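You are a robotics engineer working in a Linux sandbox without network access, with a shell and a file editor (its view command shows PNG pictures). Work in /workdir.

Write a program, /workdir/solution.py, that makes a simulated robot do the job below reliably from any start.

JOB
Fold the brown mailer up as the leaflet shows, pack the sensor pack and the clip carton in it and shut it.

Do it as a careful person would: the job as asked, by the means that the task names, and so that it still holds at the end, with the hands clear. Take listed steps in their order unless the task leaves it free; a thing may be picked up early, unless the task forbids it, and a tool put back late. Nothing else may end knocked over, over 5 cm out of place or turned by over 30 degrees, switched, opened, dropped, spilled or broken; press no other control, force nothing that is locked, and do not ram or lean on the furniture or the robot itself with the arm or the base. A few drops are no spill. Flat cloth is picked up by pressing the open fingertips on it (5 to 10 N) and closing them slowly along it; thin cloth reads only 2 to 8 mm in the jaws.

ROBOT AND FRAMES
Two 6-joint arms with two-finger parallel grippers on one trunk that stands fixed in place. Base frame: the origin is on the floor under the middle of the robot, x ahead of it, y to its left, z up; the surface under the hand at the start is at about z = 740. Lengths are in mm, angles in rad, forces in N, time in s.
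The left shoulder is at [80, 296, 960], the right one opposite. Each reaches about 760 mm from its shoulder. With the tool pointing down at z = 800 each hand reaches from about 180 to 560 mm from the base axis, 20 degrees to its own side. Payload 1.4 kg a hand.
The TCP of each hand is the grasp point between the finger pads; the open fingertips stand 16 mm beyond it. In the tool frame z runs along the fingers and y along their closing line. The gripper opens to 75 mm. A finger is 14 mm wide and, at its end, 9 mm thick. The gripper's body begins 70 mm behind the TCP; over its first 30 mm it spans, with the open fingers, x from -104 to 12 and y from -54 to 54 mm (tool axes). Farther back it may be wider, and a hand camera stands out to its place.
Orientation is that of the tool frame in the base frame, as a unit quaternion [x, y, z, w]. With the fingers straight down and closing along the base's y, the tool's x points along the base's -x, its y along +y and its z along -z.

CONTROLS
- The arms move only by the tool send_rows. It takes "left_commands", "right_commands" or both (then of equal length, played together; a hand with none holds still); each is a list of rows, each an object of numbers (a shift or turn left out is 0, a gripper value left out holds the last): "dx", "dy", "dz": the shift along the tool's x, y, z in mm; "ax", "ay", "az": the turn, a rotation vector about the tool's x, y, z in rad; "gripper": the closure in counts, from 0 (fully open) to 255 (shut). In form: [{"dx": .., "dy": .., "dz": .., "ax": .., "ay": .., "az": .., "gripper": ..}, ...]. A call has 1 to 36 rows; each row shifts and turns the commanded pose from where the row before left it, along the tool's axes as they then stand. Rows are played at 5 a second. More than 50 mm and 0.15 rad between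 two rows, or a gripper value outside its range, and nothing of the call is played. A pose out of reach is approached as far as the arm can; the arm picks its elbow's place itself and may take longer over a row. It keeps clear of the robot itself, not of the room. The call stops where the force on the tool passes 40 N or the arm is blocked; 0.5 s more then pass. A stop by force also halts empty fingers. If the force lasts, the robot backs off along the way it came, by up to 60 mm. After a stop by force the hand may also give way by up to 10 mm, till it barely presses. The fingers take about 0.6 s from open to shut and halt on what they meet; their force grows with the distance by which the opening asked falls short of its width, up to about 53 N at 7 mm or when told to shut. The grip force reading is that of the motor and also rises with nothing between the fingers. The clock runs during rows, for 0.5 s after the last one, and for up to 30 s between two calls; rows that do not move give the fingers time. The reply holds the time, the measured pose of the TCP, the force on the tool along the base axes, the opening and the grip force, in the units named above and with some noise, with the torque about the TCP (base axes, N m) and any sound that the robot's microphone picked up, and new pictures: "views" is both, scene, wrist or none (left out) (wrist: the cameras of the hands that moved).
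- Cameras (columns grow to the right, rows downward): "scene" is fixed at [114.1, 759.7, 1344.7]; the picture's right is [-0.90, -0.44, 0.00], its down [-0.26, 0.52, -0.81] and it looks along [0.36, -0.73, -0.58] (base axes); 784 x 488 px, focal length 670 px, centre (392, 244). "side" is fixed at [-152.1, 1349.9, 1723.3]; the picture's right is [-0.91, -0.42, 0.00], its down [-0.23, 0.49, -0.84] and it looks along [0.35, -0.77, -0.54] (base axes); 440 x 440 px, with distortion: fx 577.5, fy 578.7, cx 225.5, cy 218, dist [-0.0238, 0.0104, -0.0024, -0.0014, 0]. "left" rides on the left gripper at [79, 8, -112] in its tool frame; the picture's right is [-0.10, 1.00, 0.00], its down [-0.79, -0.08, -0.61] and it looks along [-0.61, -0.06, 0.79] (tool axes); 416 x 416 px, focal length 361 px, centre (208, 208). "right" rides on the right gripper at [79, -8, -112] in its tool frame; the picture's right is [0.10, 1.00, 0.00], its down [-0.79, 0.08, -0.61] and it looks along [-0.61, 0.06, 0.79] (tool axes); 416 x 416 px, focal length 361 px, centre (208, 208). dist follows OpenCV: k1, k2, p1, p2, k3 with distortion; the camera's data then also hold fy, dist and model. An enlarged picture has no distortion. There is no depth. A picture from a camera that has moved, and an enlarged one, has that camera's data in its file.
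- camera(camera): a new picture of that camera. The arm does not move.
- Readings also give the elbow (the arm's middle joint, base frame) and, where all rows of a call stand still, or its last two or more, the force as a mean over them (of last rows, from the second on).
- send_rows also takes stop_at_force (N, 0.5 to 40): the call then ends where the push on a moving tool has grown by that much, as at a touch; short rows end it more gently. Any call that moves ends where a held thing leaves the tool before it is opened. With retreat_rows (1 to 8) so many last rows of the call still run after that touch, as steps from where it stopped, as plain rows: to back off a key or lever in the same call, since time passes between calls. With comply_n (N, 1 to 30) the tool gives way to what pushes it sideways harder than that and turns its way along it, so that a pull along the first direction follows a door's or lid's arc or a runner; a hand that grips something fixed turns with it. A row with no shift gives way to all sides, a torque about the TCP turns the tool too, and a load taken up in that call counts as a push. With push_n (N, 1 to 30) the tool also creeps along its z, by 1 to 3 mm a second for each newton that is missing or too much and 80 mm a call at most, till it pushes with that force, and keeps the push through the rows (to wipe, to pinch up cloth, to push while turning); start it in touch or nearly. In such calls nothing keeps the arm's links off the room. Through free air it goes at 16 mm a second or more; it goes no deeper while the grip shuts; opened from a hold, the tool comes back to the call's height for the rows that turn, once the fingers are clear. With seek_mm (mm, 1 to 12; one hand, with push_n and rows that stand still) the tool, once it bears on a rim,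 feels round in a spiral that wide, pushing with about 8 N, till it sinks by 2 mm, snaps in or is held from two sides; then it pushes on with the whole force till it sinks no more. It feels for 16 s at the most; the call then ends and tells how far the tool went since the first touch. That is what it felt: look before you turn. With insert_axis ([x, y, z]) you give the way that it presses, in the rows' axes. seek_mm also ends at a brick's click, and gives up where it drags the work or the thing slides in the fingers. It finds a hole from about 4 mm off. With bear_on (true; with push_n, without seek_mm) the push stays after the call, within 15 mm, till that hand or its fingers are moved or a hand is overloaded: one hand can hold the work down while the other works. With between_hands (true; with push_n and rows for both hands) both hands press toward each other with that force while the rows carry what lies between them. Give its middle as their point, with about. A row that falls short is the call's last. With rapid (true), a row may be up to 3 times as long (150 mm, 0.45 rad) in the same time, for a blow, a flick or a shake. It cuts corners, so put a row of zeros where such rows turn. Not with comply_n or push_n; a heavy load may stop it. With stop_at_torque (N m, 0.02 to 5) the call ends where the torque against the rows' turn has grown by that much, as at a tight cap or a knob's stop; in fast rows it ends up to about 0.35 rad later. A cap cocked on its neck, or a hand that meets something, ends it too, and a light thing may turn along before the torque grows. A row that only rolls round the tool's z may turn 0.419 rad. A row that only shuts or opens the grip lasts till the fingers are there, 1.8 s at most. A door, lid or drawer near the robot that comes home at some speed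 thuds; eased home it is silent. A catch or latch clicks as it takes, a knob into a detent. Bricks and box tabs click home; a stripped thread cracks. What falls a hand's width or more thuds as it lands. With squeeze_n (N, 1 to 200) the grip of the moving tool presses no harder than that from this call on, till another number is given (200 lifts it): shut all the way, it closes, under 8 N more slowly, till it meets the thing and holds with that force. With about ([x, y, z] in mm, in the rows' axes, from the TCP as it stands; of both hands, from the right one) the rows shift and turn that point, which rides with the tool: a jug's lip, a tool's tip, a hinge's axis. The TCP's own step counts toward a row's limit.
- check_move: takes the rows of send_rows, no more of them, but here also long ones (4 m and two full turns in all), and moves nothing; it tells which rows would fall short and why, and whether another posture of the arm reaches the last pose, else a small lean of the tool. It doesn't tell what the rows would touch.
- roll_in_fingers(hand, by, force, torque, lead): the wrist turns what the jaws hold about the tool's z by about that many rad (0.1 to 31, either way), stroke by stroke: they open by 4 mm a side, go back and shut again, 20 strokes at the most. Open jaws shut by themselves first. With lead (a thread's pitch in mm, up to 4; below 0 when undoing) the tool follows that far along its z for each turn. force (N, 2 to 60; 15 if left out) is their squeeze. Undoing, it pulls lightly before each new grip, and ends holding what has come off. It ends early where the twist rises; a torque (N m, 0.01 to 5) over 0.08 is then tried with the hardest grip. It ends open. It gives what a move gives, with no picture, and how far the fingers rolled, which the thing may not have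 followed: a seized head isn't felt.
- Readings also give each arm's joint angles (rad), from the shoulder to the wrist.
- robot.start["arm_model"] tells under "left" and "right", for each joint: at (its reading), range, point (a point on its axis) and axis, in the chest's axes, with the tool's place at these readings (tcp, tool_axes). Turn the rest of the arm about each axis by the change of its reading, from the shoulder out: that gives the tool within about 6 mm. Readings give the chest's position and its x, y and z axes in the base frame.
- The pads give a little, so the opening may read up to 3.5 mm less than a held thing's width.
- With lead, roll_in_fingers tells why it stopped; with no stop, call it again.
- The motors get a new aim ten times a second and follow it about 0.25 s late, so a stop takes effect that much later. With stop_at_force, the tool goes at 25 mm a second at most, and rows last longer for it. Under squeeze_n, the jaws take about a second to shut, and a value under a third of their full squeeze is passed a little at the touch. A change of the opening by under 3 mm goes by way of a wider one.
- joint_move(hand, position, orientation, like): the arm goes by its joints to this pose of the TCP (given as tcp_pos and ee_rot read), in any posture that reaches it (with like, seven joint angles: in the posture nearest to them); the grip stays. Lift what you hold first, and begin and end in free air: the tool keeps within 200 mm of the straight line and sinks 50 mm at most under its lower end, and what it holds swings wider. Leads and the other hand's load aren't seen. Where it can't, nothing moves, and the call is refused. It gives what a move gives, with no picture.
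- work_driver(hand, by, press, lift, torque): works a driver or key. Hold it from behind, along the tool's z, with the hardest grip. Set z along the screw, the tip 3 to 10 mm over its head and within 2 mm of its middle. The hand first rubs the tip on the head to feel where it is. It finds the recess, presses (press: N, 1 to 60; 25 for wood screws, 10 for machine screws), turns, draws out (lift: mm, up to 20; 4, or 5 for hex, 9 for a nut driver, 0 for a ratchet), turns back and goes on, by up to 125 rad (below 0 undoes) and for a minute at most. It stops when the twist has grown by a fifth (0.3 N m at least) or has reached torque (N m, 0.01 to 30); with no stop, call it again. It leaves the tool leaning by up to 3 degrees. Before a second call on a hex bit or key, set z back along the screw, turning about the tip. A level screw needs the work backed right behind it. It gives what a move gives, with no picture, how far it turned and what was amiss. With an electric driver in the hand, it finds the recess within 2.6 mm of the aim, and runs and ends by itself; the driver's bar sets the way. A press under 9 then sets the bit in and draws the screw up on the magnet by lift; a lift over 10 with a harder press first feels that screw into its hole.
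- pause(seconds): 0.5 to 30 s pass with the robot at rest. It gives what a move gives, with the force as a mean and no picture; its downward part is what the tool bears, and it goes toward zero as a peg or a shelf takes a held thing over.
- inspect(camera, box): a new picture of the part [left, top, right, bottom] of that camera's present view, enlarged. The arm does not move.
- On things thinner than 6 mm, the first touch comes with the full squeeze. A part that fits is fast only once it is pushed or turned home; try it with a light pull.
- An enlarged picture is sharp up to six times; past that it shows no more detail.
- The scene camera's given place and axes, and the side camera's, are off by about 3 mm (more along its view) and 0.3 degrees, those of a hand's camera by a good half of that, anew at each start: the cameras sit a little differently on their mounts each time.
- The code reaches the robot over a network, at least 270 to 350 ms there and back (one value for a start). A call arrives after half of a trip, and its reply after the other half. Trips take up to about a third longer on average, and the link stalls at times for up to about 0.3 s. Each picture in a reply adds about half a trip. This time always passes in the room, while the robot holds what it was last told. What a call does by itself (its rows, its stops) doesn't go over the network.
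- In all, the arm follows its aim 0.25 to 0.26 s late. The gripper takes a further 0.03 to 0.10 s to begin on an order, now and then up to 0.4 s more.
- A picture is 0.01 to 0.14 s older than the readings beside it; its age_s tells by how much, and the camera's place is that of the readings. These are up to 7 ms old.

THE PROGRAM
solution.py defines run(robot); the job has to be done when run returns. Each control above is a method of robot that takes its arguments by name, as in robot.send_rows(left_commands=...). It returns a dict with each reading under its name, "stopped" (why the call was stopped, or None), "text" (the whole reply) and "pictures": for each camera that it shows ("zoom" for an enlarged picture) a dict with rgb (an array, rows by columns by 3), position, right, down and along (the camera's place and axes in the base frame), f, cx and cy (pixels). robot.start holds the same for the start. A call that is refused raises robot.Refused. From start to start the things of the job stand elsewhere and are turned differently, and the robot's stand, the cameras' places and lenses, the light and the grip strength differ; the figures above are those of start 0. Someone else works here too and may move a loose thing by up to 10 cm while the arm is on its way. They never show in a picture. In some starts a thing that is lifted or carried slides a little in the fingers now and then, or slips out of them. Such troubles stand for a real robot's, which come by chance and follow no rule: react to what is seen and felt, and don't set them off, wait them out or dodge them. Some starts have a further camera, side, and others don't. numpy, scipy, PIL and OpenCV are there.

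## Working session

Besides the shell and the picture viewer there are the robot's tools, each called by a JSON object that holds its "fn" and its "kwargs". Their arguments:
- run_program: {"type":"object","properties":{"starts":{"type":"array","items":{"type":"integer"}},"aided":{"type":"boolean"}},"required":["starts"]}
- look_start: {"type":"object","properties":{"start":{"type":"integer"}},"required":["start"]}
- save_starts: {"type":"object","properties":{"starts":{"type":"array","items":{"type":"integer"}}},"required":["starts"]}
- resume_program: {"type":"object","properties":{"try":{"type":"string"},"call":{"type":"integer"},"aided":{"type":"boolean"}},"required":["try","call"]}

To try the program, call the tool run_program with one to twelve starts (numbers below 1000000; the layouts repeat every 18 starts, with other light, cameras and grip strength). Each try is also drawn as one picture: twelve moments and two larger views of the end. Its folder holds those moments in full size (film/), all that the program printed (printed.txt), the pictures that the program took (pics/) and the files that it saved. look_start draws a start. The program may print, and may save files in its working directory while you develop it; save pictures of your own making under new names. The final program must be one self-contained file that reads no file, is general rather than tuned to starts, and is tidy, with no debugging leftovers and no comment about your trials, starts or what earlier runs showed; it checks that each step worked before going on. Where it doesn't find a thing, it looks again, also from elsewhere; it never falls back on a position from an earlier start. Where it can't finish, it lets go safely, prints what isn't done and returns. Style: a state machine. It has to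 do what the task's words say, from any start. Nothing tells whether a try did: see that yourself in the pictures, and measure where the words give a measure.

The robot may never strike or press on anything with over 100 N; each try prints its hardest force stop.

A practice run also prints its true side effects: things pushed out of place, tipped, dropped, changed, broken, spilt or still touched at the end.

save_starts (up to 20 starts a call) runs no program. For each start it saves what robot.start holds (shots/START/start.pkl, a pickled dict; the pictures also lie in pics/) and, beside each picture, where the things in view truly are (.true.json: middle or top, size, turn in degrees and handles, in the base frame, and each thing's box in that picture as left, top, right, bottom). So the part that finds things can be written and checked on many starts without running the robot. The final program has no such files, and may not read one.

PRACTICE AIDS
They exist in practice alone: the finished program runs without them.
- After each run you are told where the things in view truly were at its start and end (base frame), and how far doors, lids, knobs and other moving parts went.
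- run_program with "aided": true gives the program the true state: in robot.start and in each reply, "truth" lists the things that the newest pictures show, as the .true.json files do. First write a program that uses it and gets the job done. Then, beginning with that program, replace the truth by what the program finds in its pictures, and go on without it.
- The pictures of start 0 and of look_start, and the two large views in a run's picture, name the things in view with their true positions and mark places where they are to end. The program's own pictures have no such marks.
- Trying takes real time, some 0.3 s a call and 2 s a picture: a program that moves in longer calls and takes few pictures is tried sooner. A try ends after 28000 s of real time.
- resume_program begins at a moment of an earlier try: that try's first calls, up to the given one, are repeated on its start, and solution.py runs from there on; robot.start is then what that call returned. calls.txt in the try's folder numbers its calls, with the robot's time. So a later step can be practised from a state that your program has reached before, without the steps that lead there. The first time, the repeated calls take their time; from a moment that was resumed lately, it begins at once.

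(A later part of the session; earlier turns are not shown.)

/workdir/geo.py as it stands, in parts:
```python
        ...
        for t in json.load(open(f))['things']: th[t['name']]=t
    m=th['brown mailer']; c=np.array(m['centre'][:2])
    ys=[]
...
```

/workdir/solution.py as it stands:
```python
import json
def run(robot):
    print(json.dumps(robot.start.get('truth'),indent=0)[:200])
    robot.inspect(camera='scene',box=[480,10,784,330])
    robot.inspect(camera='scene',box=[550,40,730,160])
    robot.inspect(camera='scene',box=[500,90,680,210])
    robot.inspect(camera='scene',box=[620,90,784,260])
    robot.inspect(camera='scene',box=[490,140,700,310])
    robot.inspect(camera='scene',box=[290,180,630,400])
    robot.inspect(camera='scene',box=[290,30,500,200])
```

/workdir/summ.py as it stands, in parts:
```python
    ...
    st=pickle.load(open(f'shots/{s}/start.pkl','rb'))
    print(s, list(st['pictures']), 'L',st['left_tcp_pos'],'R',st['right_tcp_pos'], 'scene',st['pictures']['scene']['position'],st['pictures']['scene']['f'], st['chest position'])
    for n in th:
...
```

View /workdir/v/a.png

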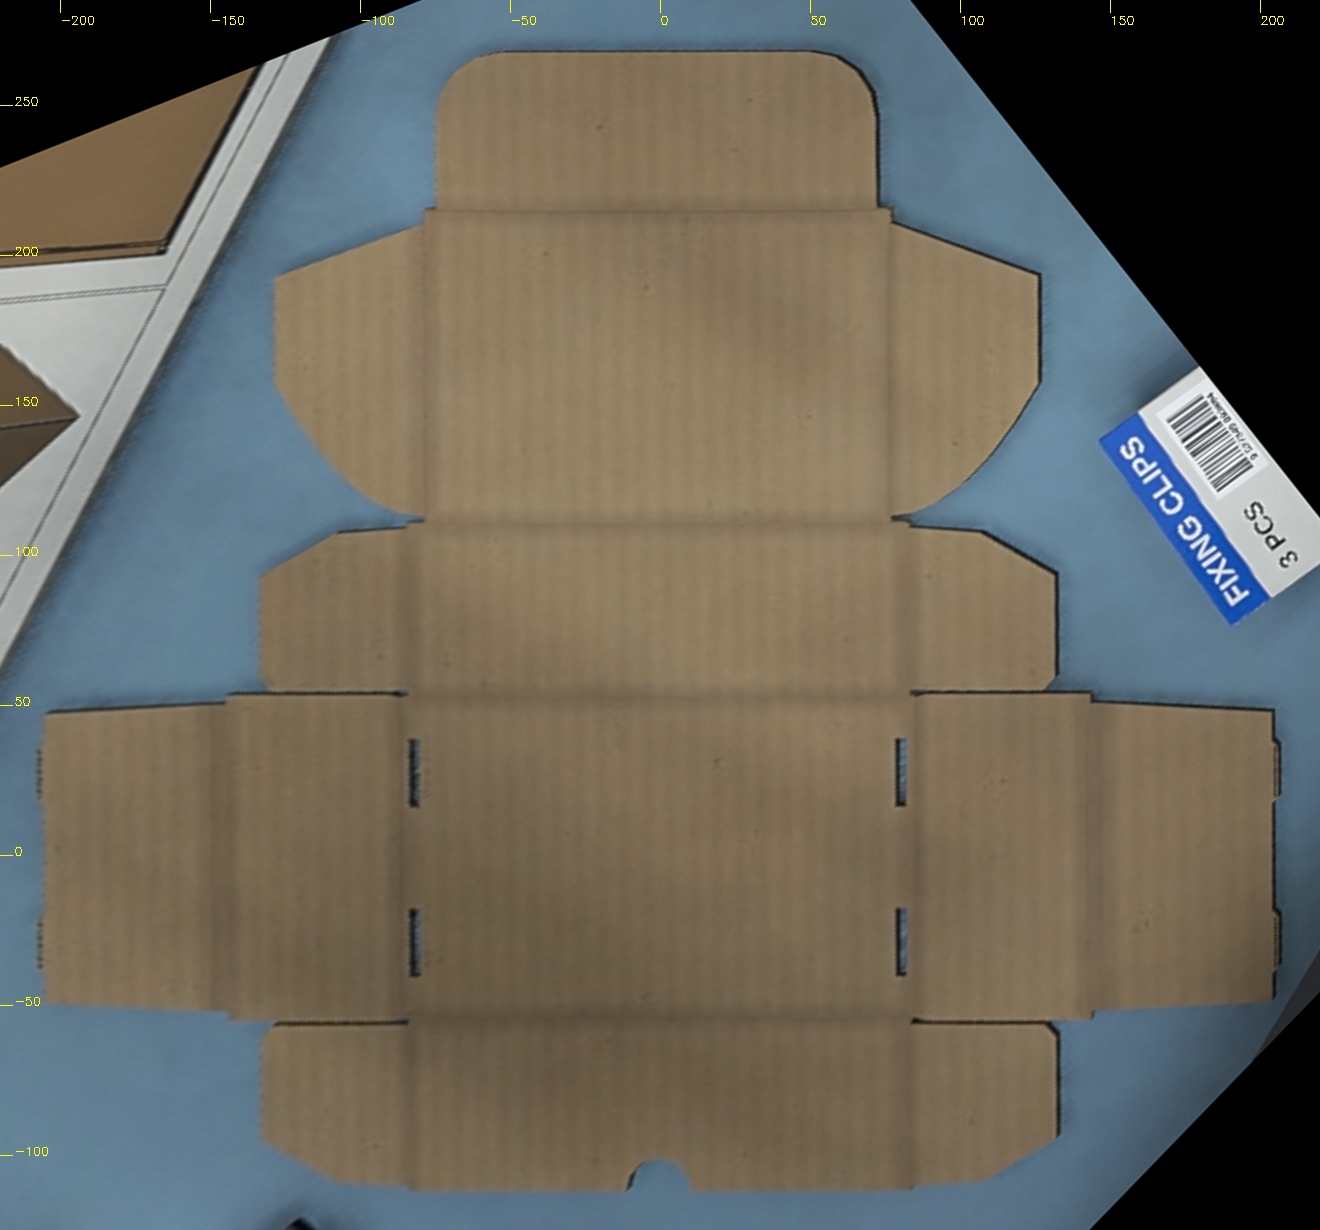

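```bash
mkdir -p /workdir/dev; cd /workdir; cat > dev/kin.py <<'E'
import numpy as np
from scipy.spatial.transform import Rotation
SIDE = {'left': 1.0, 'right': -1.0}
Q_LO = np.array([-2.583, -1.536, 0.035, -1.536, 0.035, -2.059])
Q_HI = np.array([3.019, 2.059, 3.054, 1.536, 3.107, 2.059])
Q_REF = np.array([0, 0, np.pi / 2, np.pi / 2, np.pi / 2, 0])
DOWN = np.diag([-1.0, 1.0, -1.0])
def unit(v):
    v = np.asarray(v, float)
    return v / np.linalg.norm(v)
def rot(v):
    return Rotation.from_rotvec(v).as_matrix()
def rotvec(R):
    return Rotation.from_matrix(R).as_rotvec()
def rot_z(a):
    c, s = np.cos(a), np.sin(a)
    return np.array([[c, -s, 0], [s, c, 0], [0, 0, 1.0]])
def chain(hand, q):
    s = SIDE[hand]
    pts = np.array([[60, 0, 919.1], [80, 0, 960], [80, 0, 1224], [325, 0, 1284], [325, 0, 1210], [325, 0, 1174.7], [281, 0, 1043.7]], float)
    pts[:, 1] = 300 * s
    axes = np.array([[0, 0, -s], [0, 1, 0], [0, 1, 0], [0, 1, 0], [s, 0, 0], [0, 0, s]], float)
    R = DOWN.copy()
    for j in range(6):
        turn = rot(axes[j] * (q[j] - Q_REF[j]))
        pts[j + 1:] = (pts[j + 1:] - pts[j]) @ turn.T + pts[j]
        axes[j + 1:] = axes[j + 1:] @ turn.T
        R = turn @ R
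    return pts, axes, R
def fk(hand, q):
    pts, _, R = chain(hand, q)
    return pts[6], R
def ik(hand, p, R):
    """Joint angles for a tool pose and how far inside the joints' ranges they lie (rad; below 0: out of reach)."""
    s = SIDE[hand]
    w = p - R @ [44.0, 0, 166.3] - [60, 300 * s, 960]
    yaw = np.arctan2(w[1], w[0])
    T = rot_z(-yaw) @ R
    z = T[:, 2]
    pitch = np.arctan2(-z[0], -z[2])
    lean = np.arcsin(np.clip(z[1], -1, 1))
    rest = (rot([0, pitch, 0]) @ rot([lean, 0, 0])).T @ T @ DOWN.T
    roll = np.arctan2(rest[1, 0], rest[0, 0])
    r = np.hypot(w[0], w[1]) - 20 + 74 * np.sin(pitch)
    h = w[2] + 74 * np.cos(pitch)
    a, b, d = 264.0, np.hypot(245, 60), np.hypot(r, h)
    bend = np.arccos(np.clip((d * d - a * a - b * b) / (2 * a * b), -1, 1))
    q2 = np.arctan2(r, h) - np.arctan2(b * np.sin(bend), a + b * np.cos(bend))
    q3 = bend + np.arctan2(60, 245)
    q = np.array([-s * yaw, q2, q3, pitch + np.pi - q2 - q3, np.pi / 2 + s * lean, s * roll])
    return q, min((q - Q_LO).min(), (Q_HI - q).min(), (a + b - d) / 100)
def tool(azimuth, tilt=0.0, roll=0.0):
    """Fingers down, leaning by tilt so that they point toward azimuth; roll is about the vertical before the lean (degrees)."""
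    az, t, r = np.radians([azimuth, tilt, roll])
    return rot_z(az) @ rot([0, -t, 0]) @ rot_z(r) @ DOWN
E
cat > dev/lab.py <<'E'
import pickle, time
np.set_printoptions(precision=2, suppress=True, linewidth=200)
class Lab:
    def __init__(s, robot):
        s.r = robot; s.log = []; s.last = robot.start
        s.cmd = {h: s.meas(h) for h in SIDE}
        s.keep('start', robot.start)
    def keep(s, tag, rep):
        s.last = rep
        d = {k: v for k, v in rep.items()}
        d['tag'] = tag; d['cmd'] = dict(s.cmd); s.log.append(d)
    def save(s):
        pickle.dump(s.log, open('log.pkl', 'wb'))
    def meas(s, h):
        return np.array(s.last[h + '_tcp_pos'], float), Rotation.from_quat(s.last[h + '_ee_rot']).as_matrix()
    def show(s, tag, hands):
        for h in hands:
            p, R = s.meas(h); c, C = s.cmd[h]
            print(tag, h[0], 'p', p, 'err', p - c, 'rot', np.degrees(rotvec(R @ C.T)), 'F', s.last[h + '_ft_force'], 'gap', s.last[h + '_finger_gap'], s.last['stopped'] or '', [l for l in s.last['text'].split('\n') if 'sound' in l.lower() or 'click' in l.lower()] or '')
    def rows(s, h, way, step, turn, grip):
        p, R = s.cmd[h]; out = []
        for (p1, R1) in way:
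            p1 = np.array(p1, float); R1 = R if R1 is None else R1
            rv = rotvec(R.T @ R1)
            n = int(max(1, np.ceil(np.linalg.norm(p1 - p) / step), np.ceil(np.linalg.norm(rv) / turn)))
            d = (p1 - p) / n
            for i in range(n):
                l = R.T @ d
                row = dict(dx=l[0], dy=l[1], dz=l[2], ax=rv[0] / n, ay=rv[1] / n, az=rv[2] / n)
                row = {k: float(v) for k, v in row.items()}
                if grip is not None: row['gripper'] = grip
                out.append(row); p = p + d; R = R @ rot(rv / n)
        s.cmd[h] = (p, R)
        return out
    def go(s, tag='', step=35, turn=0.12, grip=None, views=None, hold=0, quiet=False, kw={}, **ways):
        rows = {h: s.rows(h, w if isinstance(w, list) else [w], step, turn, grip) for h, w in ways.items()}
        n = max(len(r) for r in rows.values()) + hold
        for r in rows.values(): r += [dict(dx=0.0)] * (n - len(r))
        for i in range(0, n, 36):
            a = {h + '_commands': r[i:i + 36] for h, r in rows.items()}
            if views and i + 36 >= n: a['views'] = views
            s.keep(tag, s.r.send_rows(**a, **kw))
            if s.last['stopped']: break
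        if not quiet: s.show(tag, ways)
        return s.last
    def look(s, cam, tag='', box=None):
        rep = s.r.inspect(camera=cam, box=box) if box else s.r.camera(camera=cam)
        keep = s.last; s.keep(tag or cam, rep)
        if 'left_tcp_pos' not in rep: s.last = keep
        return rep
    def truth(s):
        return {t['name'].replace('brown mailer ', ''): t for t in s.last.get('truth', [])}
    def angles(s):
        t = s.truth(); m = t.get('brown mailer', {})
        print('   TRUE', m.get('centre'), m.get('yaw'), m.get('tilt'), {''.join(w[0] for w in k.split()): v['now'] for k, v in t.items() if 'now' in v and abs(v['now']) > .5})
    def frame(s):
        t = s.truth(); c = np.array(t['brown mailer']['centre']); c[2] = 740
        yaw = np.radians(t['brown mailer']['yaw'])
        return c, rot_z(yaw)
def run(robot):
    L = Lab(robot)
    try: exp(L)
    finally: L.save()
E
cat > mk.sh <<'E'
#!/bin/bash
cd /workdir; cat "$@" > solution.py; python3 -m py_compile solution.py
E
chmod +x mk.sh
cat > dev/e1.py <<'E'
def exp(L):
    print(L.r.start.keys())
    L.go('a', left=([330,120,930],tool(-35)), right=([330,-200,930],tool(25)), views='wrist')
    print(L.last['text'])
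    L.go('still', left=L.cmd['left'], right=L.cmd['right'], hold=3)
    L.go('still', left=L.cmd['left'], right=L.cmd['right'], hold=3)
    L.go('park', right=([250,-400,950],tool(0)))
    for i,(p,R) in enumerate([([350,0,900],tool(-45)),([350,0,850],tool(-45)),([372,-50,800],tool(-45,20)),([372,-50,800],tool(-45,0)),([372,-50,800],tool(-45,0,60)),([372,-50,800],tool(-45,0,-50)),([372,-50,800],tool(-45,40)),([450,0,800],tool(-40,30)),([300,20,800],tool(-45,0)),([372,-50,800],tool(-90,30))]):
        print(ik('left',np.array(p),R))
        L.go('v%d'%i, left=(p,R), views='wrist', grip=255 if i>=5 else 0, hold=1)
        print(L.last['left_joint angles'])
    L.go('up', left=([372,-50,800],tool(-45,10)))
    for z in [780,770,765,762,759,756,753,750,747,744,740,735]:
        L.go('z%d'%z, left=([372,-50,z],None), step=5, hold=2)
    L.look('left'); L.look('scene',box=[200,150,500,330])
    L.go('up', left=([372,-50,800],None))
E
./mk.sh dev/kin.py dev/lab.py dev/e1.py; python3 - <<'E'
exec(open('/workdir/dev/kin.py').read())
rng=np.random.default_rng(0)
for h in SIDE:
    for i in range(3):
        q=np.array([.5,.8,1.2,1,1.5,0])+rng.normal(size=6)*.3
        p,R=fk(h,q); print(np.abs(ik(h,p,R)[0]-q).max())
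print(fk('left',[0.202, 0.141,1.48, 1.517, 1.573, 0.202]))
E
```

```text
6.661338147750939e-16
4.440892098500626e-16
9.992007221626409e-16
8.881784197001252e-16
6.661338147750939e-16
4.440892098500626e-16
(array([ 315.52520333,  239.03341384, 1028.53736185]), array([[-9.99992152e-01, -6.80712709e-06,  3.96170959e-03],
       [-1.10988392e-06,  9.99998966e-01,  1.43807736e-03],
       [-3.96171528e-03,  1.43806167e-03, -9.99991118e-01]]))
```

{"fn": "run_program", "kwargs": {"starts": [5], "aided": true}}

```text
start 5: the program ran to its end; ended at 55 s after 30 calls; force stops 0; side effects: none; picture: runs/003_start5/film.png
truly, at the start (base frame, mm): brown mailer middle [372.0, -50.0, 741.0], turned -70.0 degrees; sensor pack middle [329.0, 347.0, 748.0], turned -22.0 degrees; brown mailer inside top [375.0, -49.0, 742.0], turned -70.0 degrees; clip carton middle [328.0, -361.0, 748.0], turned -117.0 degrees; brown mailer left inner wall middle [310.0, 116.0, 741.0], turned to 0.0 degrees (shut 90.0, open 0.0); brown mailer left wall top middle [321.0, 87.0, 741.0], turned to 0.0 degrees (shut 90.0, open 0.0); brown mailer right front ear middle [333.0, -178.0, 741.0], turned to -0.0 degrees (shut 90.0, open 0.0); brown mailer left outer wall middle [332.0, 58.0, 741.0], turned to -0.0 degrees (shut 90.0, open 0.0); brown mailer right outer wall middle [411.0, -158.0, 741.0], turned to -0.0 degrees (shut 90.0, open 0.0); brown mailer right wall top middle [422.0, -187.0, 741.0], turned to 0.0 degrees (shut 90.0, open 0.0); brown mailer right inner wall middle [433.0, -216.0, 741.0], turned to 0.0 degrees (shut 90.0, open 0.0); brown mailer left back ear middle [410.0, 78.0, 741.0], turned to 0.0 degrees (shut 90.0, open 0.0); brown mailer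 left front ear middle [259.0, 22.0, 741.0], turned to -0.0 degrees (shut 90.0, open 0.0); brown mailer front wall middle [294.0, -79.0, 741.0], turned to 0.0 degrees (shut 90.0, open 0.0); brown mailer right back ear middle [484.0, -122.0, 741.0], turned to 0.0 degrees (shut 90.0, open 0.0); brown mailer left lid wing middle [492.0, 100.0, 741.0], turned to 0.0 degrees (shut 90.0, open 0.0)
truly, at the end (base frame, mm): brown mailer middle [372.0, -50.0, 741.0], turned -70.0 degrees; sensor pack middle [329.0, 347.0, 748.0], turned -22.0 degrees; brown mailer inside top [375.0, -49.0, 742.0], turned -70.0 degrees; clip carton middle [328.0, -361.0, 748.0], turned -117.0 degrees; brown mailer back wall middle [449.0, -22.0, 741.0], turned to 0.0 degrees (shut 90.0, open 0.0); brown mailer front wall middle [294.0, -79.0, 741.0], turned to 0.0 degrees (shut 90.0, open 0.0); brown mailer left outer wall middle [332.0, 58.0, 741.0], turned to 0.0 degrees (shut 90.0, open 0.0); brown mailer left back ear middle [410.0, 78.0, 741.0], turned to 0.0 degrees (shut 90.0, open 0.0); brown mailer right outer wall middle [411.0, -158.0, 741.0], turned to 0.0 degrees (shut 90.0, open 0.0); brown mailer left front ear middle [259.0, 22.0, 741.0], turned to 0.0 degrees (shut 90.0, open 0.0); brown mailer left wall top middle [321.0, 87.0, 741.0], turned to -0.0 degrees (shut 90.0, open 0.0); brown mailer right back ear middle [484.0, -122.0, 741.0], turned to 0.0 degrees (shut 90.0, open 0.0); brown mailer right front ear middle [333.0, -178.0, 741.0], turned to 0.0 degrees (shut 90.0, open 0.0); brown mailer lid middle [525.0, 7.0, 741.0], turned to -0.0 degrees (shut 90.0, open 0.0); brown mailer right wall top middle [422.0, -187.0, 741.0], turned to -0.0 degrees (shut 90.0, open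 0.0); brown mailer left inner wall middle [310.0, 116.0, 741.0], turned to -0.0 degrees (shut 90.0, open 0.0)
truly, parts that move: brown mailer left inner wall turns from 90 (shut) to 0 (open) degrees: 0 at the start, 0 to 0 on the way, -0 at the end; brown mailer left wall top turns from 90 (shut) to 0 (open) degrees: 0 at the start, 0 to 0 on the way, -0 at the end; brown mailer right front ear turns from 90 (shut) to 0 (open) degrees: -0 at the start, -0 to -0 on the way, 0 at the end; brown mailer left outer wall turns from 90 (shut) to 0 (open) degrees: -0 at the start, -0 to -0 on the way, 0 at the end; brown mailer right outer wall turns from 90 (shut) to 0 (open) degrees: -0 at the start, -0 to -0 on the way, 0 at the end; brown mailer right wall top turns from 90 (shut) to 0 (open) degrees: 0 at the start, 0 to 0 on the way, -0 at the end; brown mailer right inner wall turns from 90 (shut) to 0 (open) degrees: 0 at the start, 0 to 0 on the way, 0 at the end; brown mailer left back ear turns from 90 (shut) to 0 (open) degrees: 0 at the start, 0 to 0 on the way, 0 at the end
 [371.1 -47.5 796.6] err [-0.9  2.5 -3.4] rot [0.58 0.38 0.38] F [0.6, -0.9, 0.4] gap 0.0  
[0.906, 1.08, 0.0, 0.922, 1.152, 1.573, -0.747]
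(array([ 0.85,  0.57,  1.98, -0.11,  1.61,  0.05]), np.float64(1.071180357855345))
v6 l p [370.7 -49.2 797.8] err [-1.3  0.8 -2.2] rot [ 0.27  0.34 -0.41] F [0.4, -0.5, -0.9] gap 0.0  
[0.853, 0.571, 0.0, 1.984, -0.105, 1.609, 0.049]
(array([ 0.65,  0.72,  1.63,  0.27,  1.55, -0.04]), np.float64(1.1992032657527607))
v7 l p [450.3   0.8 802.3] err [0.3 0.8 2.3] rot [-0.24 -0.38  0.14] F [-0.8, 1.7, 0.8] gap 0.0  
[0.649, 0.707, 0.0, 1.641, 0.264, 1.546, -0.04]
(array([0.85, 0.71, 1.6 , 0.83, 1.57, 0.07]), np.float64(0.7042792434769927))
v8 l p [301.5  19.8 802.3] err [ 1.5 -0.2  2.3] rot [-0.24 -0.27 -0.03] F [0.7, 0.1, 0.0] gap 0.0  
[0.852, 0.698, 0.0, 1.606, 0.831, 1.571, 0.066]
(array([ 0.77,  0.7 ,  1.64,  0.42,  1.21, -0.73]), np.float64(1.1159226551077106))
v9 l p [372.5 -49.6 801.3] err [0.5 0.4 1.3] rot [ 0.1  -0.1  -0.06] F [-3.0, 1.6, 0.8] gap 0.0  
[0.773, 0.702, 0.0, 1.632, 0.426, 1.208, -0.728]
up l p [373.7 -49.5 802.8] err [1.7 0.5 2.8] rot [-0.35 -0.04 -0.01] F [-3.4, 4.2, 0.2] gap 0.0  
z780 l p [374.1 -50.7 785. ] err [ 2.1 -0.7  5. ] rot [-0.29 -0.19  0.  ] F [-0.6, -0.3, 0.3] gap 0.0  
z770 l p [373.2 -51.3 774. ] err [ 1.2 -1.3  4. ] rot [-0.23 -0.09 -0.11] F [-0.5, 0.0, 0.1] gap 0.0  
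z765 l p [372.6 -50.2 769.1] err [ 0.6 -0.2  4.1] rot [-0.23 -0.09 -0.11] F [-1.0, 0.7, 0.0] gap 0.0  
z762 l p [373.1 -50.6 767.5] err [ 1.1 -0.6  5.5] rot [-0.38 -0.15 -0.11] F [-0.3, -0.9, -0.3] gap 0.0  
z759 l p [373.1 -50.1 763.5] err [ 1.1 -0.1  4.5] rot [-0.29 -0.19  0.  ] F [-0.3, 0.3, 1.4] gap 0.0  
z756 l p [372.8 -50.4 763.3] err [ 0.8 -0.4  7.3] rot [-0.28 -0.2  -0.1 ] F [-1.4, 1.0, 2.4] gap 0.0  
z753 l p [372.7 -50.4 763. ] err [ 0.7 -0.4 10. ] rot [-0.23 -0.09 -0.11] F [0.1, 1.2, 4.2] gap 0.0  
z750 l p [372.8 -50.6 762.6] err [ 0.8 -0.6 12.6] rot [-0.28 -0.2  -0.1 ] F [-0.4, 0.2, 4.3] gap 0.0  
z747 l p [373.1 -50.3 762.3] err [ 1.1 -0.3 15.3] rot [-0.24 -0.09 -0.  ] F [-1.3, 0.9, 5.7] gap 0.0  
z744 l p [373.2 -50.2 762.1] err [ 1.2 -0.2 18.1] rot [-0.24 -0.09 -0.  ] F [-0.2, 0.1, 6.9] gap 0.0  
z740 l p [373.  -50.7 761.9] err [ 1.  -0.7 21.9] rot [-0.24 -0.09 -0.  ] F [-1.0, 1.6, 8.0] gap 0.0  
z735 l p [373.  -50.7 761.6] err [ 1.  -0.7 26.6] rot [-0.24 -0.09 -0.  ] F [-3.2, 2.9, 10.6] gap 0.0  
up l p [370.7 -46.5 795.2] err [-1.3  3.5 -4.8] rot [ 0.59  0.69 -0.06] F [-1.4, 1.4, -1.5] gap 0.0
```

```bash
cd /workdir; head -48 runs/003_start5/printed.txt | cut -c1-260; ls runs/003_start5 runs/003_start5/pics | tr '\n' ' '; cat > mont.py <<'E'
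import sys,cv2,numpy as np
# usage: mont.py cols height files...
cols=int(sys.argv[1]); H=int(sys.argv[2]); ims=[]
for f in sys.argv[3:]:
    im=cv2.imread(f); im=cv2.resize(im,(int(im.shape[1]*H/im.shape[0]),H),interpolation=cv2.INTER_AREA if H<im.shape[0] else cv2.INTER_CUBIC)
    cv2.putText(im,f.split('/')[-1][:-4],(3,12),0,.45,(0,255,255),1); ims.append(im)
rows=[np.hstack(ims[i:i+cols]) for i in range(0,len(ims),cols)]
W=max(r.shape[1] for r in rows)
cv2.imwrite('/workdir/v/a.png',np.vstack([np.pad(r,((0,0),(0,W-r.shape[1]),(0,0))) for r in rows]))
E
python3 mont.py 4 340 $(ls runs/003_start5/pics/*left.png | tail -n +2)
```

```text
dict_keys(['stopped', 'text', 'time_s', 'left_tcp_pos', 'left_ee_rot', 'left_ft_force', 'left_moment', 'left_finger_gap', 'left_grip_force', 'left_joint angles', 'left_elbow', 'right_tcp_pos', 'right_ee_rot', 'right_ft_force', 'right_moment', 'right_finger_gap
a l p [330.2 121.9 931.9] err [0.2 1.9 1.9] rot [-0.    0.    0.45] F [-3.7, 1.6, -1.0] gap 74.9  
a r p [ 329.2 -198.6  929. ] err [-0.8  1.4 -1. ] rot [-0.19  0.31 -0.4 ] F [1.5, 0.4, 0.7] gap 74.9  
time_s: 1.9
left_tcp_pos: [330.2, 121.9, 931.9]
left_ee_rot: [0.297, 0.955, 0.0, 0.0]
left_ft_force: [-3.7, 1.6, -1.0]
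left_moment: [-0.01, -0.08, 0.01]
left_finger_gap: 74.9
left_grip_force: 0.1
left_joint angles: [0.585, 0.379, 0.0, 1.566, 1.197, 1.571, -0.019]
left_elbow: [159.6, 233.5, 1204.7]
right_tcp_pos: [329.2, -198.6, 929.0]
right_ee_rot: [-0.213, 0.977, -0.001, -0.003]
right_ft_force: [1.5, 0.4, 0.7]
right_moment: [0.01, -0.02, 0.0]
right_finger_gap: 74.9
right_grip_force: 0.0
right_joint angles: [0.368, 0.25, 0.0, 1.747, 1.15, 1.571, -0.061]
right_elbow: [139.7, -268.3, 1214.7]
left joints allow a turn about the tool's z of: [2.094, -2.094]
right joints allow a turn about the tool's z of: [2.269, -2.094]
chest position: [-0.0, 0.0, 959.9]
chest axes: [[1.0, 0.0, 0.0], [0.0, 1.0, 0.0], [0.0, 0.0, 1.0]]
still l p [330.  121.4 931.4] err [0.  1.4 1.4] rot [-0.   0.   0.2] F [-1.1, 1.1, -1.0] gap 74.9  
still r p [ 329.2 -198.6  929. ] err [-0.8  1.4 -1. ] rot [-0.19  0.31 -0.4 ] F [1.0, 0.1, 0.5] gap 74.9  
still l p [330.  121.3 931.4] err [0.  1.3 1.4] rot [-0.   0.   0.2] F [-0.6, 0.1, -0.2] gap 74.9  
still r p [ 329.2 -198.6  929. ] err [-0.8  1.4 -1. ] rot [-0.19  0.31 -0.4 ] F [0.4, 0.9, -0.4] gap 74.9  
park r p [ 251.3 -401.3  950.1] err [ 1.3 -1.3  0.1] rot [-0.34  0.   -0.  ] F [0.9, -0.4, 0.9] gap 74.9  
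(array([0.8 , 0.8 , 1.03, 1.31, 1.57, 0.02]), np.float64(0.22116744565864677))
v0 l p [351.7   1.1 902.8] err [1.7 1.1 2.8] rot [-0.39 -0.34 -0.03] F [-1.4, 1.1, -0.4] gap 74.9  
[0.796, 0.787, 0.0, 1.035, 1.311, 1.569, 0.01]
(array([0.8 , 0.82, 1.18, 1.14, 1.57, 0.02]), np.float64(0.4007311804035907))
v1 l p [350.5   1.  854.5] err [0.5 1.  4.5] rot [-0.34 -0.23 -0.03] F [0.3, -0.3, 0.5] gap 74.9  
[0.798, 0.81, 0.0, 1.187, 1.138, 1.569, 0.012]
(array([0.84, 0.76, 1.51, 0.53, 1.59, 0.06]), np.float64(1.002041922812577))
v2 l p [371.2 -48.7 797. ] err [-0.8  1.3 -3. ] rot [ 0.43  0.25 -0.09] F [1.4, -1.8, 0.0] gap 74.9  
[0.845, 0.764, 0.0, 1.51, 0.527, 1.592, 0.054]
(array([0.84, 1.16, 0.75, 1.23, 1.57, 0.05]), np.float64(0.1693150624143027))
v3 l p [372.1 -50.4 801.8] err [ 0.1 -0.4  1.8] rot [-0.28 -0.38 -0.39] F [-1.9, 2.2, 0.8] gap 74.9  
[0.84, 1.143, 0.0, 0.777, 1.213, 1.573, 0.047]
(array([0.76, 1.02, 1.02, 1.1 , 1.57, 1.02]), np.float64(0.3919952133075725))
v4 l p [370.9 -49.  797.3] err [-1.1  1.  -2.7] rot [ 0.42  0.29 -0.07] F [1.3, -0.8, 0.1] gap 74.9  
[0.763, 1.026, 0.0, 1.021, 1.103, 1.573, 1.023]
(array([ 0.91,  1.07,  0.92,  1.15,  1.57, -0.75]), np.float64(0.29500666433780454))
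v5 l p [371.1 -47.5 796.6] err [-0.9  2.5 -3.4] rot [0.58 0.38 0.38] F [0.6, -0.9, 0.4] gap 0.0  
[0.906, 1.08, 0.0, 0.922, 1.152, 1.573, -0.747]
(array([ 0.85,  0.57,  1.98, -0.11,  1.61,  0.05]), np.float64(1.071180357855345))
runs/003_start5: calls.txt film film.png log.pkl pics printed.txt solution.py  runs/003_start5/pics: 000_left.json 000_left.png 000_right.json 000_right.png 000_scene.json 000_scene.png 000_side.json 000_side.png 001_left.json 001_left.png 001_right.json 001_right.png 006_left.json 006_left.png 007_left.json 007_left.png 009_left.json 009_left.png 010_left.json 010_left.png 011_left.json 011_left.png 013_left.json 013_left.png 014_left.json 014_left.png 016_left.json 016_left.png 017_left.json 017_left.png 018_left.json 018_left.png 036_left.json 036_left.png 037_zoom.json 037_zoom.png 
```

View /workdir/v/a.png

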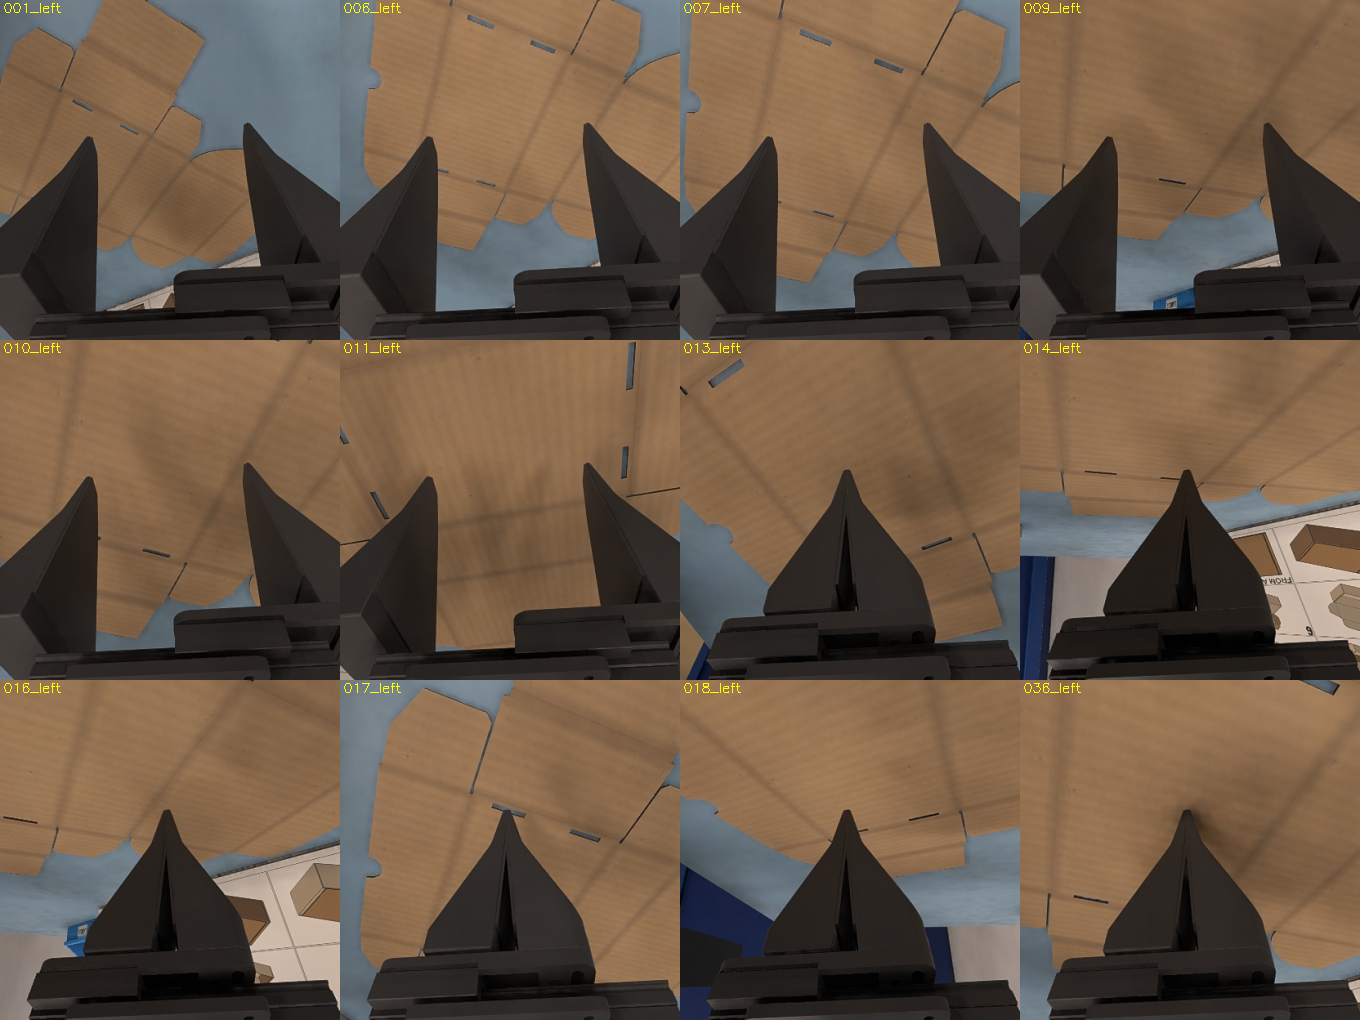

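```bash
cd /workdir; cat > dev/model.py <<'E'
import cv2
TABLE_Z = 740.0
CARD = 1.7
def _panels():
    arc = [(10 * np.cos(a), -111.3 + 10 * np.sin(a)) for a in np.linspace(0, np.pi, 6)]
    corner = [(51.5 + 22 * np.cos(a), 246.3 + 22 * np.sin(a)) for a in np.linspace(0, np.pi / 2, 5)]
    out = {
        'base': (None, None, None, [(85.7, -53.5), (85.7, 53.5), (-85.7, 53.5), (-85.7, -53.5)]),
        'front': ('base', (0, -53.5), (-1, 0), [(83.3, -111.3), (83.3, -53.5), (-83.3, -53.5), (-83.3, -111.3)] + arc[::-1]),
        'back': ('base', (0, 53.5), (1, 0), [(83.3, 53.5), (83.3, 111.4), (-83.3, 111.4), (-83.3, 53.5)]),
        'lid': ('back', (0, 111.4), (1, 0), [(77.6, 111.4), (77.6, 216.2), (-77.6, 216.2), (-77.6, 111.4)]),
        'tuck': ('lid', (0, 216.2), (1, 0), [(73.5, 216.2)] + corner + [(-x, y) for x, y in corner[::-1]] + [(-73.5, 216.2)]),
    }
    ear = [(83.3, 55.5), (129.5, 55.5), (133, 59.5), (133, 93.5), (108.5, 107.5), (83.3, 109.5)]
    for tag, s in (('R', 1), ('L', -1)):
        side = {
            'front_ear': ('front', 83.3, [(x, -y) for x, y in ear[::-1]]),
            'back_ear': ('back', 83.3, ear),
            'outer': ('base', 85.7, [(85.7, -54.3), (143.8, -54.3), (143.8, 54.3), (85.7, 54.3)]),
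            'top': ('outer' + tag, 143.8, [(143.8, -51.3), (148.8, -51.1), (148.8, 51.1), (143.8, 51.3)]),
            'inner': ('top' + tag, 148.8, [(148.8, -51.1), (205, -48.5), (205, 48.5), (148.8, 51.1)]),
            'wing': ('lid', 77.6, [(77.6, 113), (88, 115), (103, 125), (116, 140.5), (127.3, 158), (127.3, 194), (77.6, 211)]),
        }
        for name, (parent, x, outline) in side.items():
            out[name + tag] = (parent, (s * x, 0), (0, -s), [(s * u, v) for u, v in outline][::s])
    return {k: (p, h and np.array([*h, 1.0]), a and np.array([*a, 0.0]), np.array(o, float)) for k, (p, h, a, o) in out.items()}
PANELS = _panels()
SLOTS = [np.array([(x - 1.6, y - 11.2), (x - 1.6, y + 11.2), (x + 1.6, y + 11.2), (x + 1.6, y - 11.2)]) for x in (-80.8, 80.8) for y in (-27.8, 27.8)]
def inside(poly, pts):
    a, b = poly, np.roll(poly, -1, 0)
    x, y = pts[..., 0, None], pts[..., 1, None]
    cross = ((a[:, 1] > y) != (b[:, 1] > y)) & (x < (b[:, 0] - a[:, 0]) * (y - a[:, 1]) / (b[:, 1] - a[:, 1] + 1e-12) + a[:, 0])
    return cross.sum(-1) % 2 == 1
def rim(poly, gap):
    pts, normals = [], []
    for a, b in zip(poly, np.roll(poly, -1, 0)):
        n = max(1, int(round(np.linalg.norm(b - a) / gap)))
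        t = unit(b - a)
        pts += [a + (b - a) * (i + 0.5) / n for i in range(n)]
        normals += [(t[1], -t[0])] * n
    return np.array(pts), np.array(normals)
def flat_rim(gap=5.0):
    P, N = [], []
    for name, (_, _, _, poly) in PANELS.items():
        p, n = rim(poly, gap)
        free = ~np.any([inside(o[3], p + 4 * n) for o in PANELS.values()], 0)
        P.append(p[free]); N.append(n[free])
    return np.vstack(P), np.vstack(N)
def project(pic, P, pose=None):
    c, R = pose if pose is not None else cam_pose(pic)
    d = (P - c) @ R
    z = np.maximum(d[..., 2], 1.0)
    return np.stack([pic['cx'] + pic['f'] * d[..., 0] / z, pic['cy'] + pic['f'] * d[..., 1] / z], -1)
def cam_pose(pic):
    R = np.array([pic['right'], pic['down'], pic['along']], float).T
    return np.array(pic['position'], float), Rotation.from_matrix(R).as_matrix()
def warmth(rgb):
    f = cv2.GaussianBlur(rgb.astype(np.float32), (0, 0), 0.7)
    return (f[..., 0] - f[..., 2]) / (f[..., 0] + f[..., 2] + 30)
def sample(img, uv):
    uv = (uv - 0.5).astype(np.float32)
    flat = uv.reshape(-1, uv.shape[-2], 2) if uv.ndim > 2 else uv[None]
    return cv2.remap(img, flat[..., 0], flat[..., 1], cv2.INTER_LINEAR, borderValue=np.nan).reshape(uv.shape[:-1] + img.shape[2:])
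E
cat > dev/fit0.py <<'E'
from scipy.optimize import least_squares
def find_edges(w, uv, nrm, reach):
    t = np.arange(-reach - 3, reach + 3.01, 0.5)
    prof = sample(w, uv[:, None] + t[None, :, None] * nrm[:, None])
    a, b = prof[:, :-12], prof[:, 12:]
    g = prof[:, 4:-8] - prof[:, 8:-4]
    ok = (a > 0.12) & (b < -0.02) & np.isfinite(g)
    g = np.where(ok, g, 0) * (1 - 0.3 * (t[6:-6] / reach) ** 2)
    k = g.argmax(1); i = np.arange(len(k))
    wgt = np.where(np.abs(np.arange(g.shape[1]) - k[:, None]) <= 3, np.maximum(g - 0.5 * g[i, k][:, None], 0), 0)
    return (wgt * t[6:-6]).sum(1) / (wgt.sum(1) + 1e-9), g[i, k] > 0.08
def fit_cam(pic, c, Rm, reaches=(40, 25, 12, 6, 3, 3)):
    w = warmth(pic['rgb']); P, N = flat_rim(3)
    for sl in SLOTS:
        p, n = rim(sl, 3); P = np.vstack([P, p]); N = np.vstack([N, n])
    P3 = np.c_[P, np.full(len(P), 1.0)] @ Rm.T + c; N3 = np.c_[N, 0 * N[:, 0]] @ Rm.T
    T3 = np.cross([0, 0, 1], N3)
    c0, R0 = cam_pose(pic); x = np.zeros(6)
    pose = lambda x: (c0 + x[:3], rot(x[3:] / 57.3) @ R0)
    for reach in reaches:
        uv = project(pic, P3, pose(x)); t = project(pic, P3 + T3, pose(x)) - uv
        n = np.c_[t[:, 1], -t[:, 0]]; n /= np.linalg.norm(n, axis=1)[:, None] + 1e-9
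        n *= np.sign(((project(pic, P3 + N3, pose(x)) - uv) * n).sum(1))[:, None]
        d, ok = find_edges(w, uv, n, reach)
        tgt = uv + d[:, None] * n
        f = lambda x: np.r_[((project(pic, P3[ok], pose(x)) - tgt[ok]) * n[ok]).sum(1), x[:3] / 20, x[3:] / 5]
        r = least_squares(f, x, loss='cauchy', f_scale=max(.5, reach / 5)); x = r.x
    cov = np.linalg.inv(r.jac.T @ r.jac)
    return pose(x), x, ok.sum(), np.median(np.abs(r.fun)), np.sqrt(np.diag(cov)), uv, ok
E
cat > an1.py <<'E'
import pickle,sys
for f in ['kin','model','fit0']: exec(open(f'dev/{f}.py').read())
np.set_printoptions(precision=2, suppress=True, linewidth=200)
log=pickle.load(open(sys.argv[1]+'/log.pkl','rb'))
t={x['name']:x for x in log[0]['truth']}; c=np.array(t['brown mailer']['centre']); c[2]=740
d=np.array(t['brown mailer left inner wall']['centre'])-t['brown mailer right inner wall']['centre']; Rm=rot_z(np.arctan2(-d[1],-d[0]))
for e in log:
    for cam,pic in (e.get('pictures') or {}).items():
        if cam not in('left','right','scene'): continue
        pose,x,n,res,sd,uv,ok=fit_cam(pic,c,Rm)
        extra=''
        if cam in SIDE:
            c0,R0=cam_pose(pic); p=np.array(e[cam+'_tcp_pos']); extra=pose[0]+pose[1]@R0.T@(p-c0)-p
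        print(e['tag'],cam,x,n,round(res,2),sd,'tcp',extra)
E
python3 an1.py runs/003_start5
```

```text
start scene [ 4.34  5.18 -4.42 -0.23  0.14 -0.17] 429 0.12 [1.64 1.26 2.3  0.12 0.09 0.08] tcp 
start right [ 9.67 -1.19  2.49 -2.68  2.83 -0.33] 200 0.21 [2.39 2.67 1.95 0.46 0.46 0.09] tcp [ 4.07 -6.95 -1.57]
start left [ 6.07  0.49 -0.83  1.2   1.68  1.12] 234 0.14 [0.8  1.23 1.73 0.18 0.21 0.08] tcp [ 2.87  4.42 -3.29]
a right [ 9.09  0.88  5.28 -3.3   2.77 -0.43] 308 0.18 [0.98 1.09 0.91 0.17 0.19 0.07] tcp [ 3.78 -6.26  0.03]
a left [ 4.53 -0.71 -0.4   1.1   1.27  1.48] 283 0.16 [0.52 0.67 0.59 0.12 0.09 0.05] tcp [ 3.31  3.05 -2.72]
v0 left [ 6.41  1.03 -1.91  1.86  1.28  1.35] 253 0.19 [0.84 0.66 0.39 0.12 0.13 0.06] tcp [ 5.31  5.93 -5.03]
v1 left [ 6.17  2.22 -1.6   1.93  1.36  1.4 ] 233 0.21 [0.81 0.49 0.29 0.1  0.15 0.06] tcp [ 4.93  7.3  -4.85]
v2 left [ 4.37  4.16 -3.16  2.05  1.65  1.59] 98 0.14 [3.28 2.22 1.2  0.31 0.31 0.58] tcp [ 4.32  9.18 -8.29]
v3 left [ 3.59  0.43 -1.71  2.27  1.05  1.85] 85 0.18 [3.06 2.19 1.84 0.39 0.49 0.49] tcp [ 3.45  6.61 -5.05]
v4 left [ 8.18  3.54 -4.56  1.71  1.66  1.11] 60 0.18 [0.55 1.15 0.36 0.3  0.12 0.15] tcp [ 4.57  8.43 -6.35]
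v5 left [ 7.57  6.08 -4.37  1.97  1.41  1.37] 106 0.19 [1.11 0.6  0.76 0.2  0.18 0.15] tcp [ 6.58  9.67 -6.63]
v6 left [ 6.07  6.92 -4.66  1.85  2.03  0.31] 147 0.14 [1.65 1.25 0.94 0.15 0.14 0.34] tcp [  5.19   8.68 -11.01]
v7 left [ 3.37  3.84 -3.99  1.25  1.93  1.14] 135 0.11 [1.24 1.03 1.43 0.22 0.24 0.23] tcp [ 3.07  6.97 -8.94]
v8 left [ 7.34  3.13 -1.16  1.98  1.28  1.24] 156 0.21 [0.68 0.36 0.47 0.11 0.2  0.07] tcp [ 6.12  8.16 -4.39]
v9 left [ 1.1   5.51 -3.7   2.12  1.71  1.29] 119 0.17 [1.98 0.61 0.75 0.15 0.19 0.32] tcp [ 2.08  7.61 -8.1 ]Traceback (most recent call last):
  File "/workdir/an1.py", line 13, in <module>
    c0,R0=cam_pose(pic); p=np.array(e[cam+'_tcp_pos']); extra=pose[0]+pose[1]@R0.T@(p-c0)-p
                                    ~^^^^^^^^^^^^^^^^
KeyError: 'left_tcp_pos'
```

```bash
cd /workdir; cat > dev/e2.py <<'E'
def exp(L):
    rng=np.random.default_rng(1)
    c,Rm=L.frame(); mid=c+Rm@[0,40,0]
    park={h:([230,420*SIDE[h],980],tool(0)) for h in SIDE}
    L.go('park',quiet=True,**park); L.look('scene')
    for h in SIDE:
        n=0
        while n<26:
            p=mid+np.r_[rng.uniform(-130,130,2),rng.uniform(60,190)]
            az=np.degrees(np.arctan2(p[1]-300*SIDE[h],p[0]-60))
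            R=tool(az+rng.uniform(-50,50),rng.uniform(-10,55),rng.uniform(-90,90))
            cam=p+R@[79,0,-112]; look=R@unit([-.5,0,.86])
            if look[2]>-.45 or cam[2]<850: continue
            hit=cam+look*(740-cam[2])/look[2]
            if ik(h,p,R)[1]<.15 or np.linalg.norm(hit-mid)>140 or p[0]<270 or p[0]>520 or (p+R@[-104,0,-70])[2]<800: continue
            n+=1
            L.go('v',views='wrist',hold=1,quiet=True,**{h:(p,R)})
        L.go('park',quiet=True,**{h:park[h]})
E
./mk.sh dev/kin.py dev/lab.py dev/e2.py
```

```text
(no output)
```

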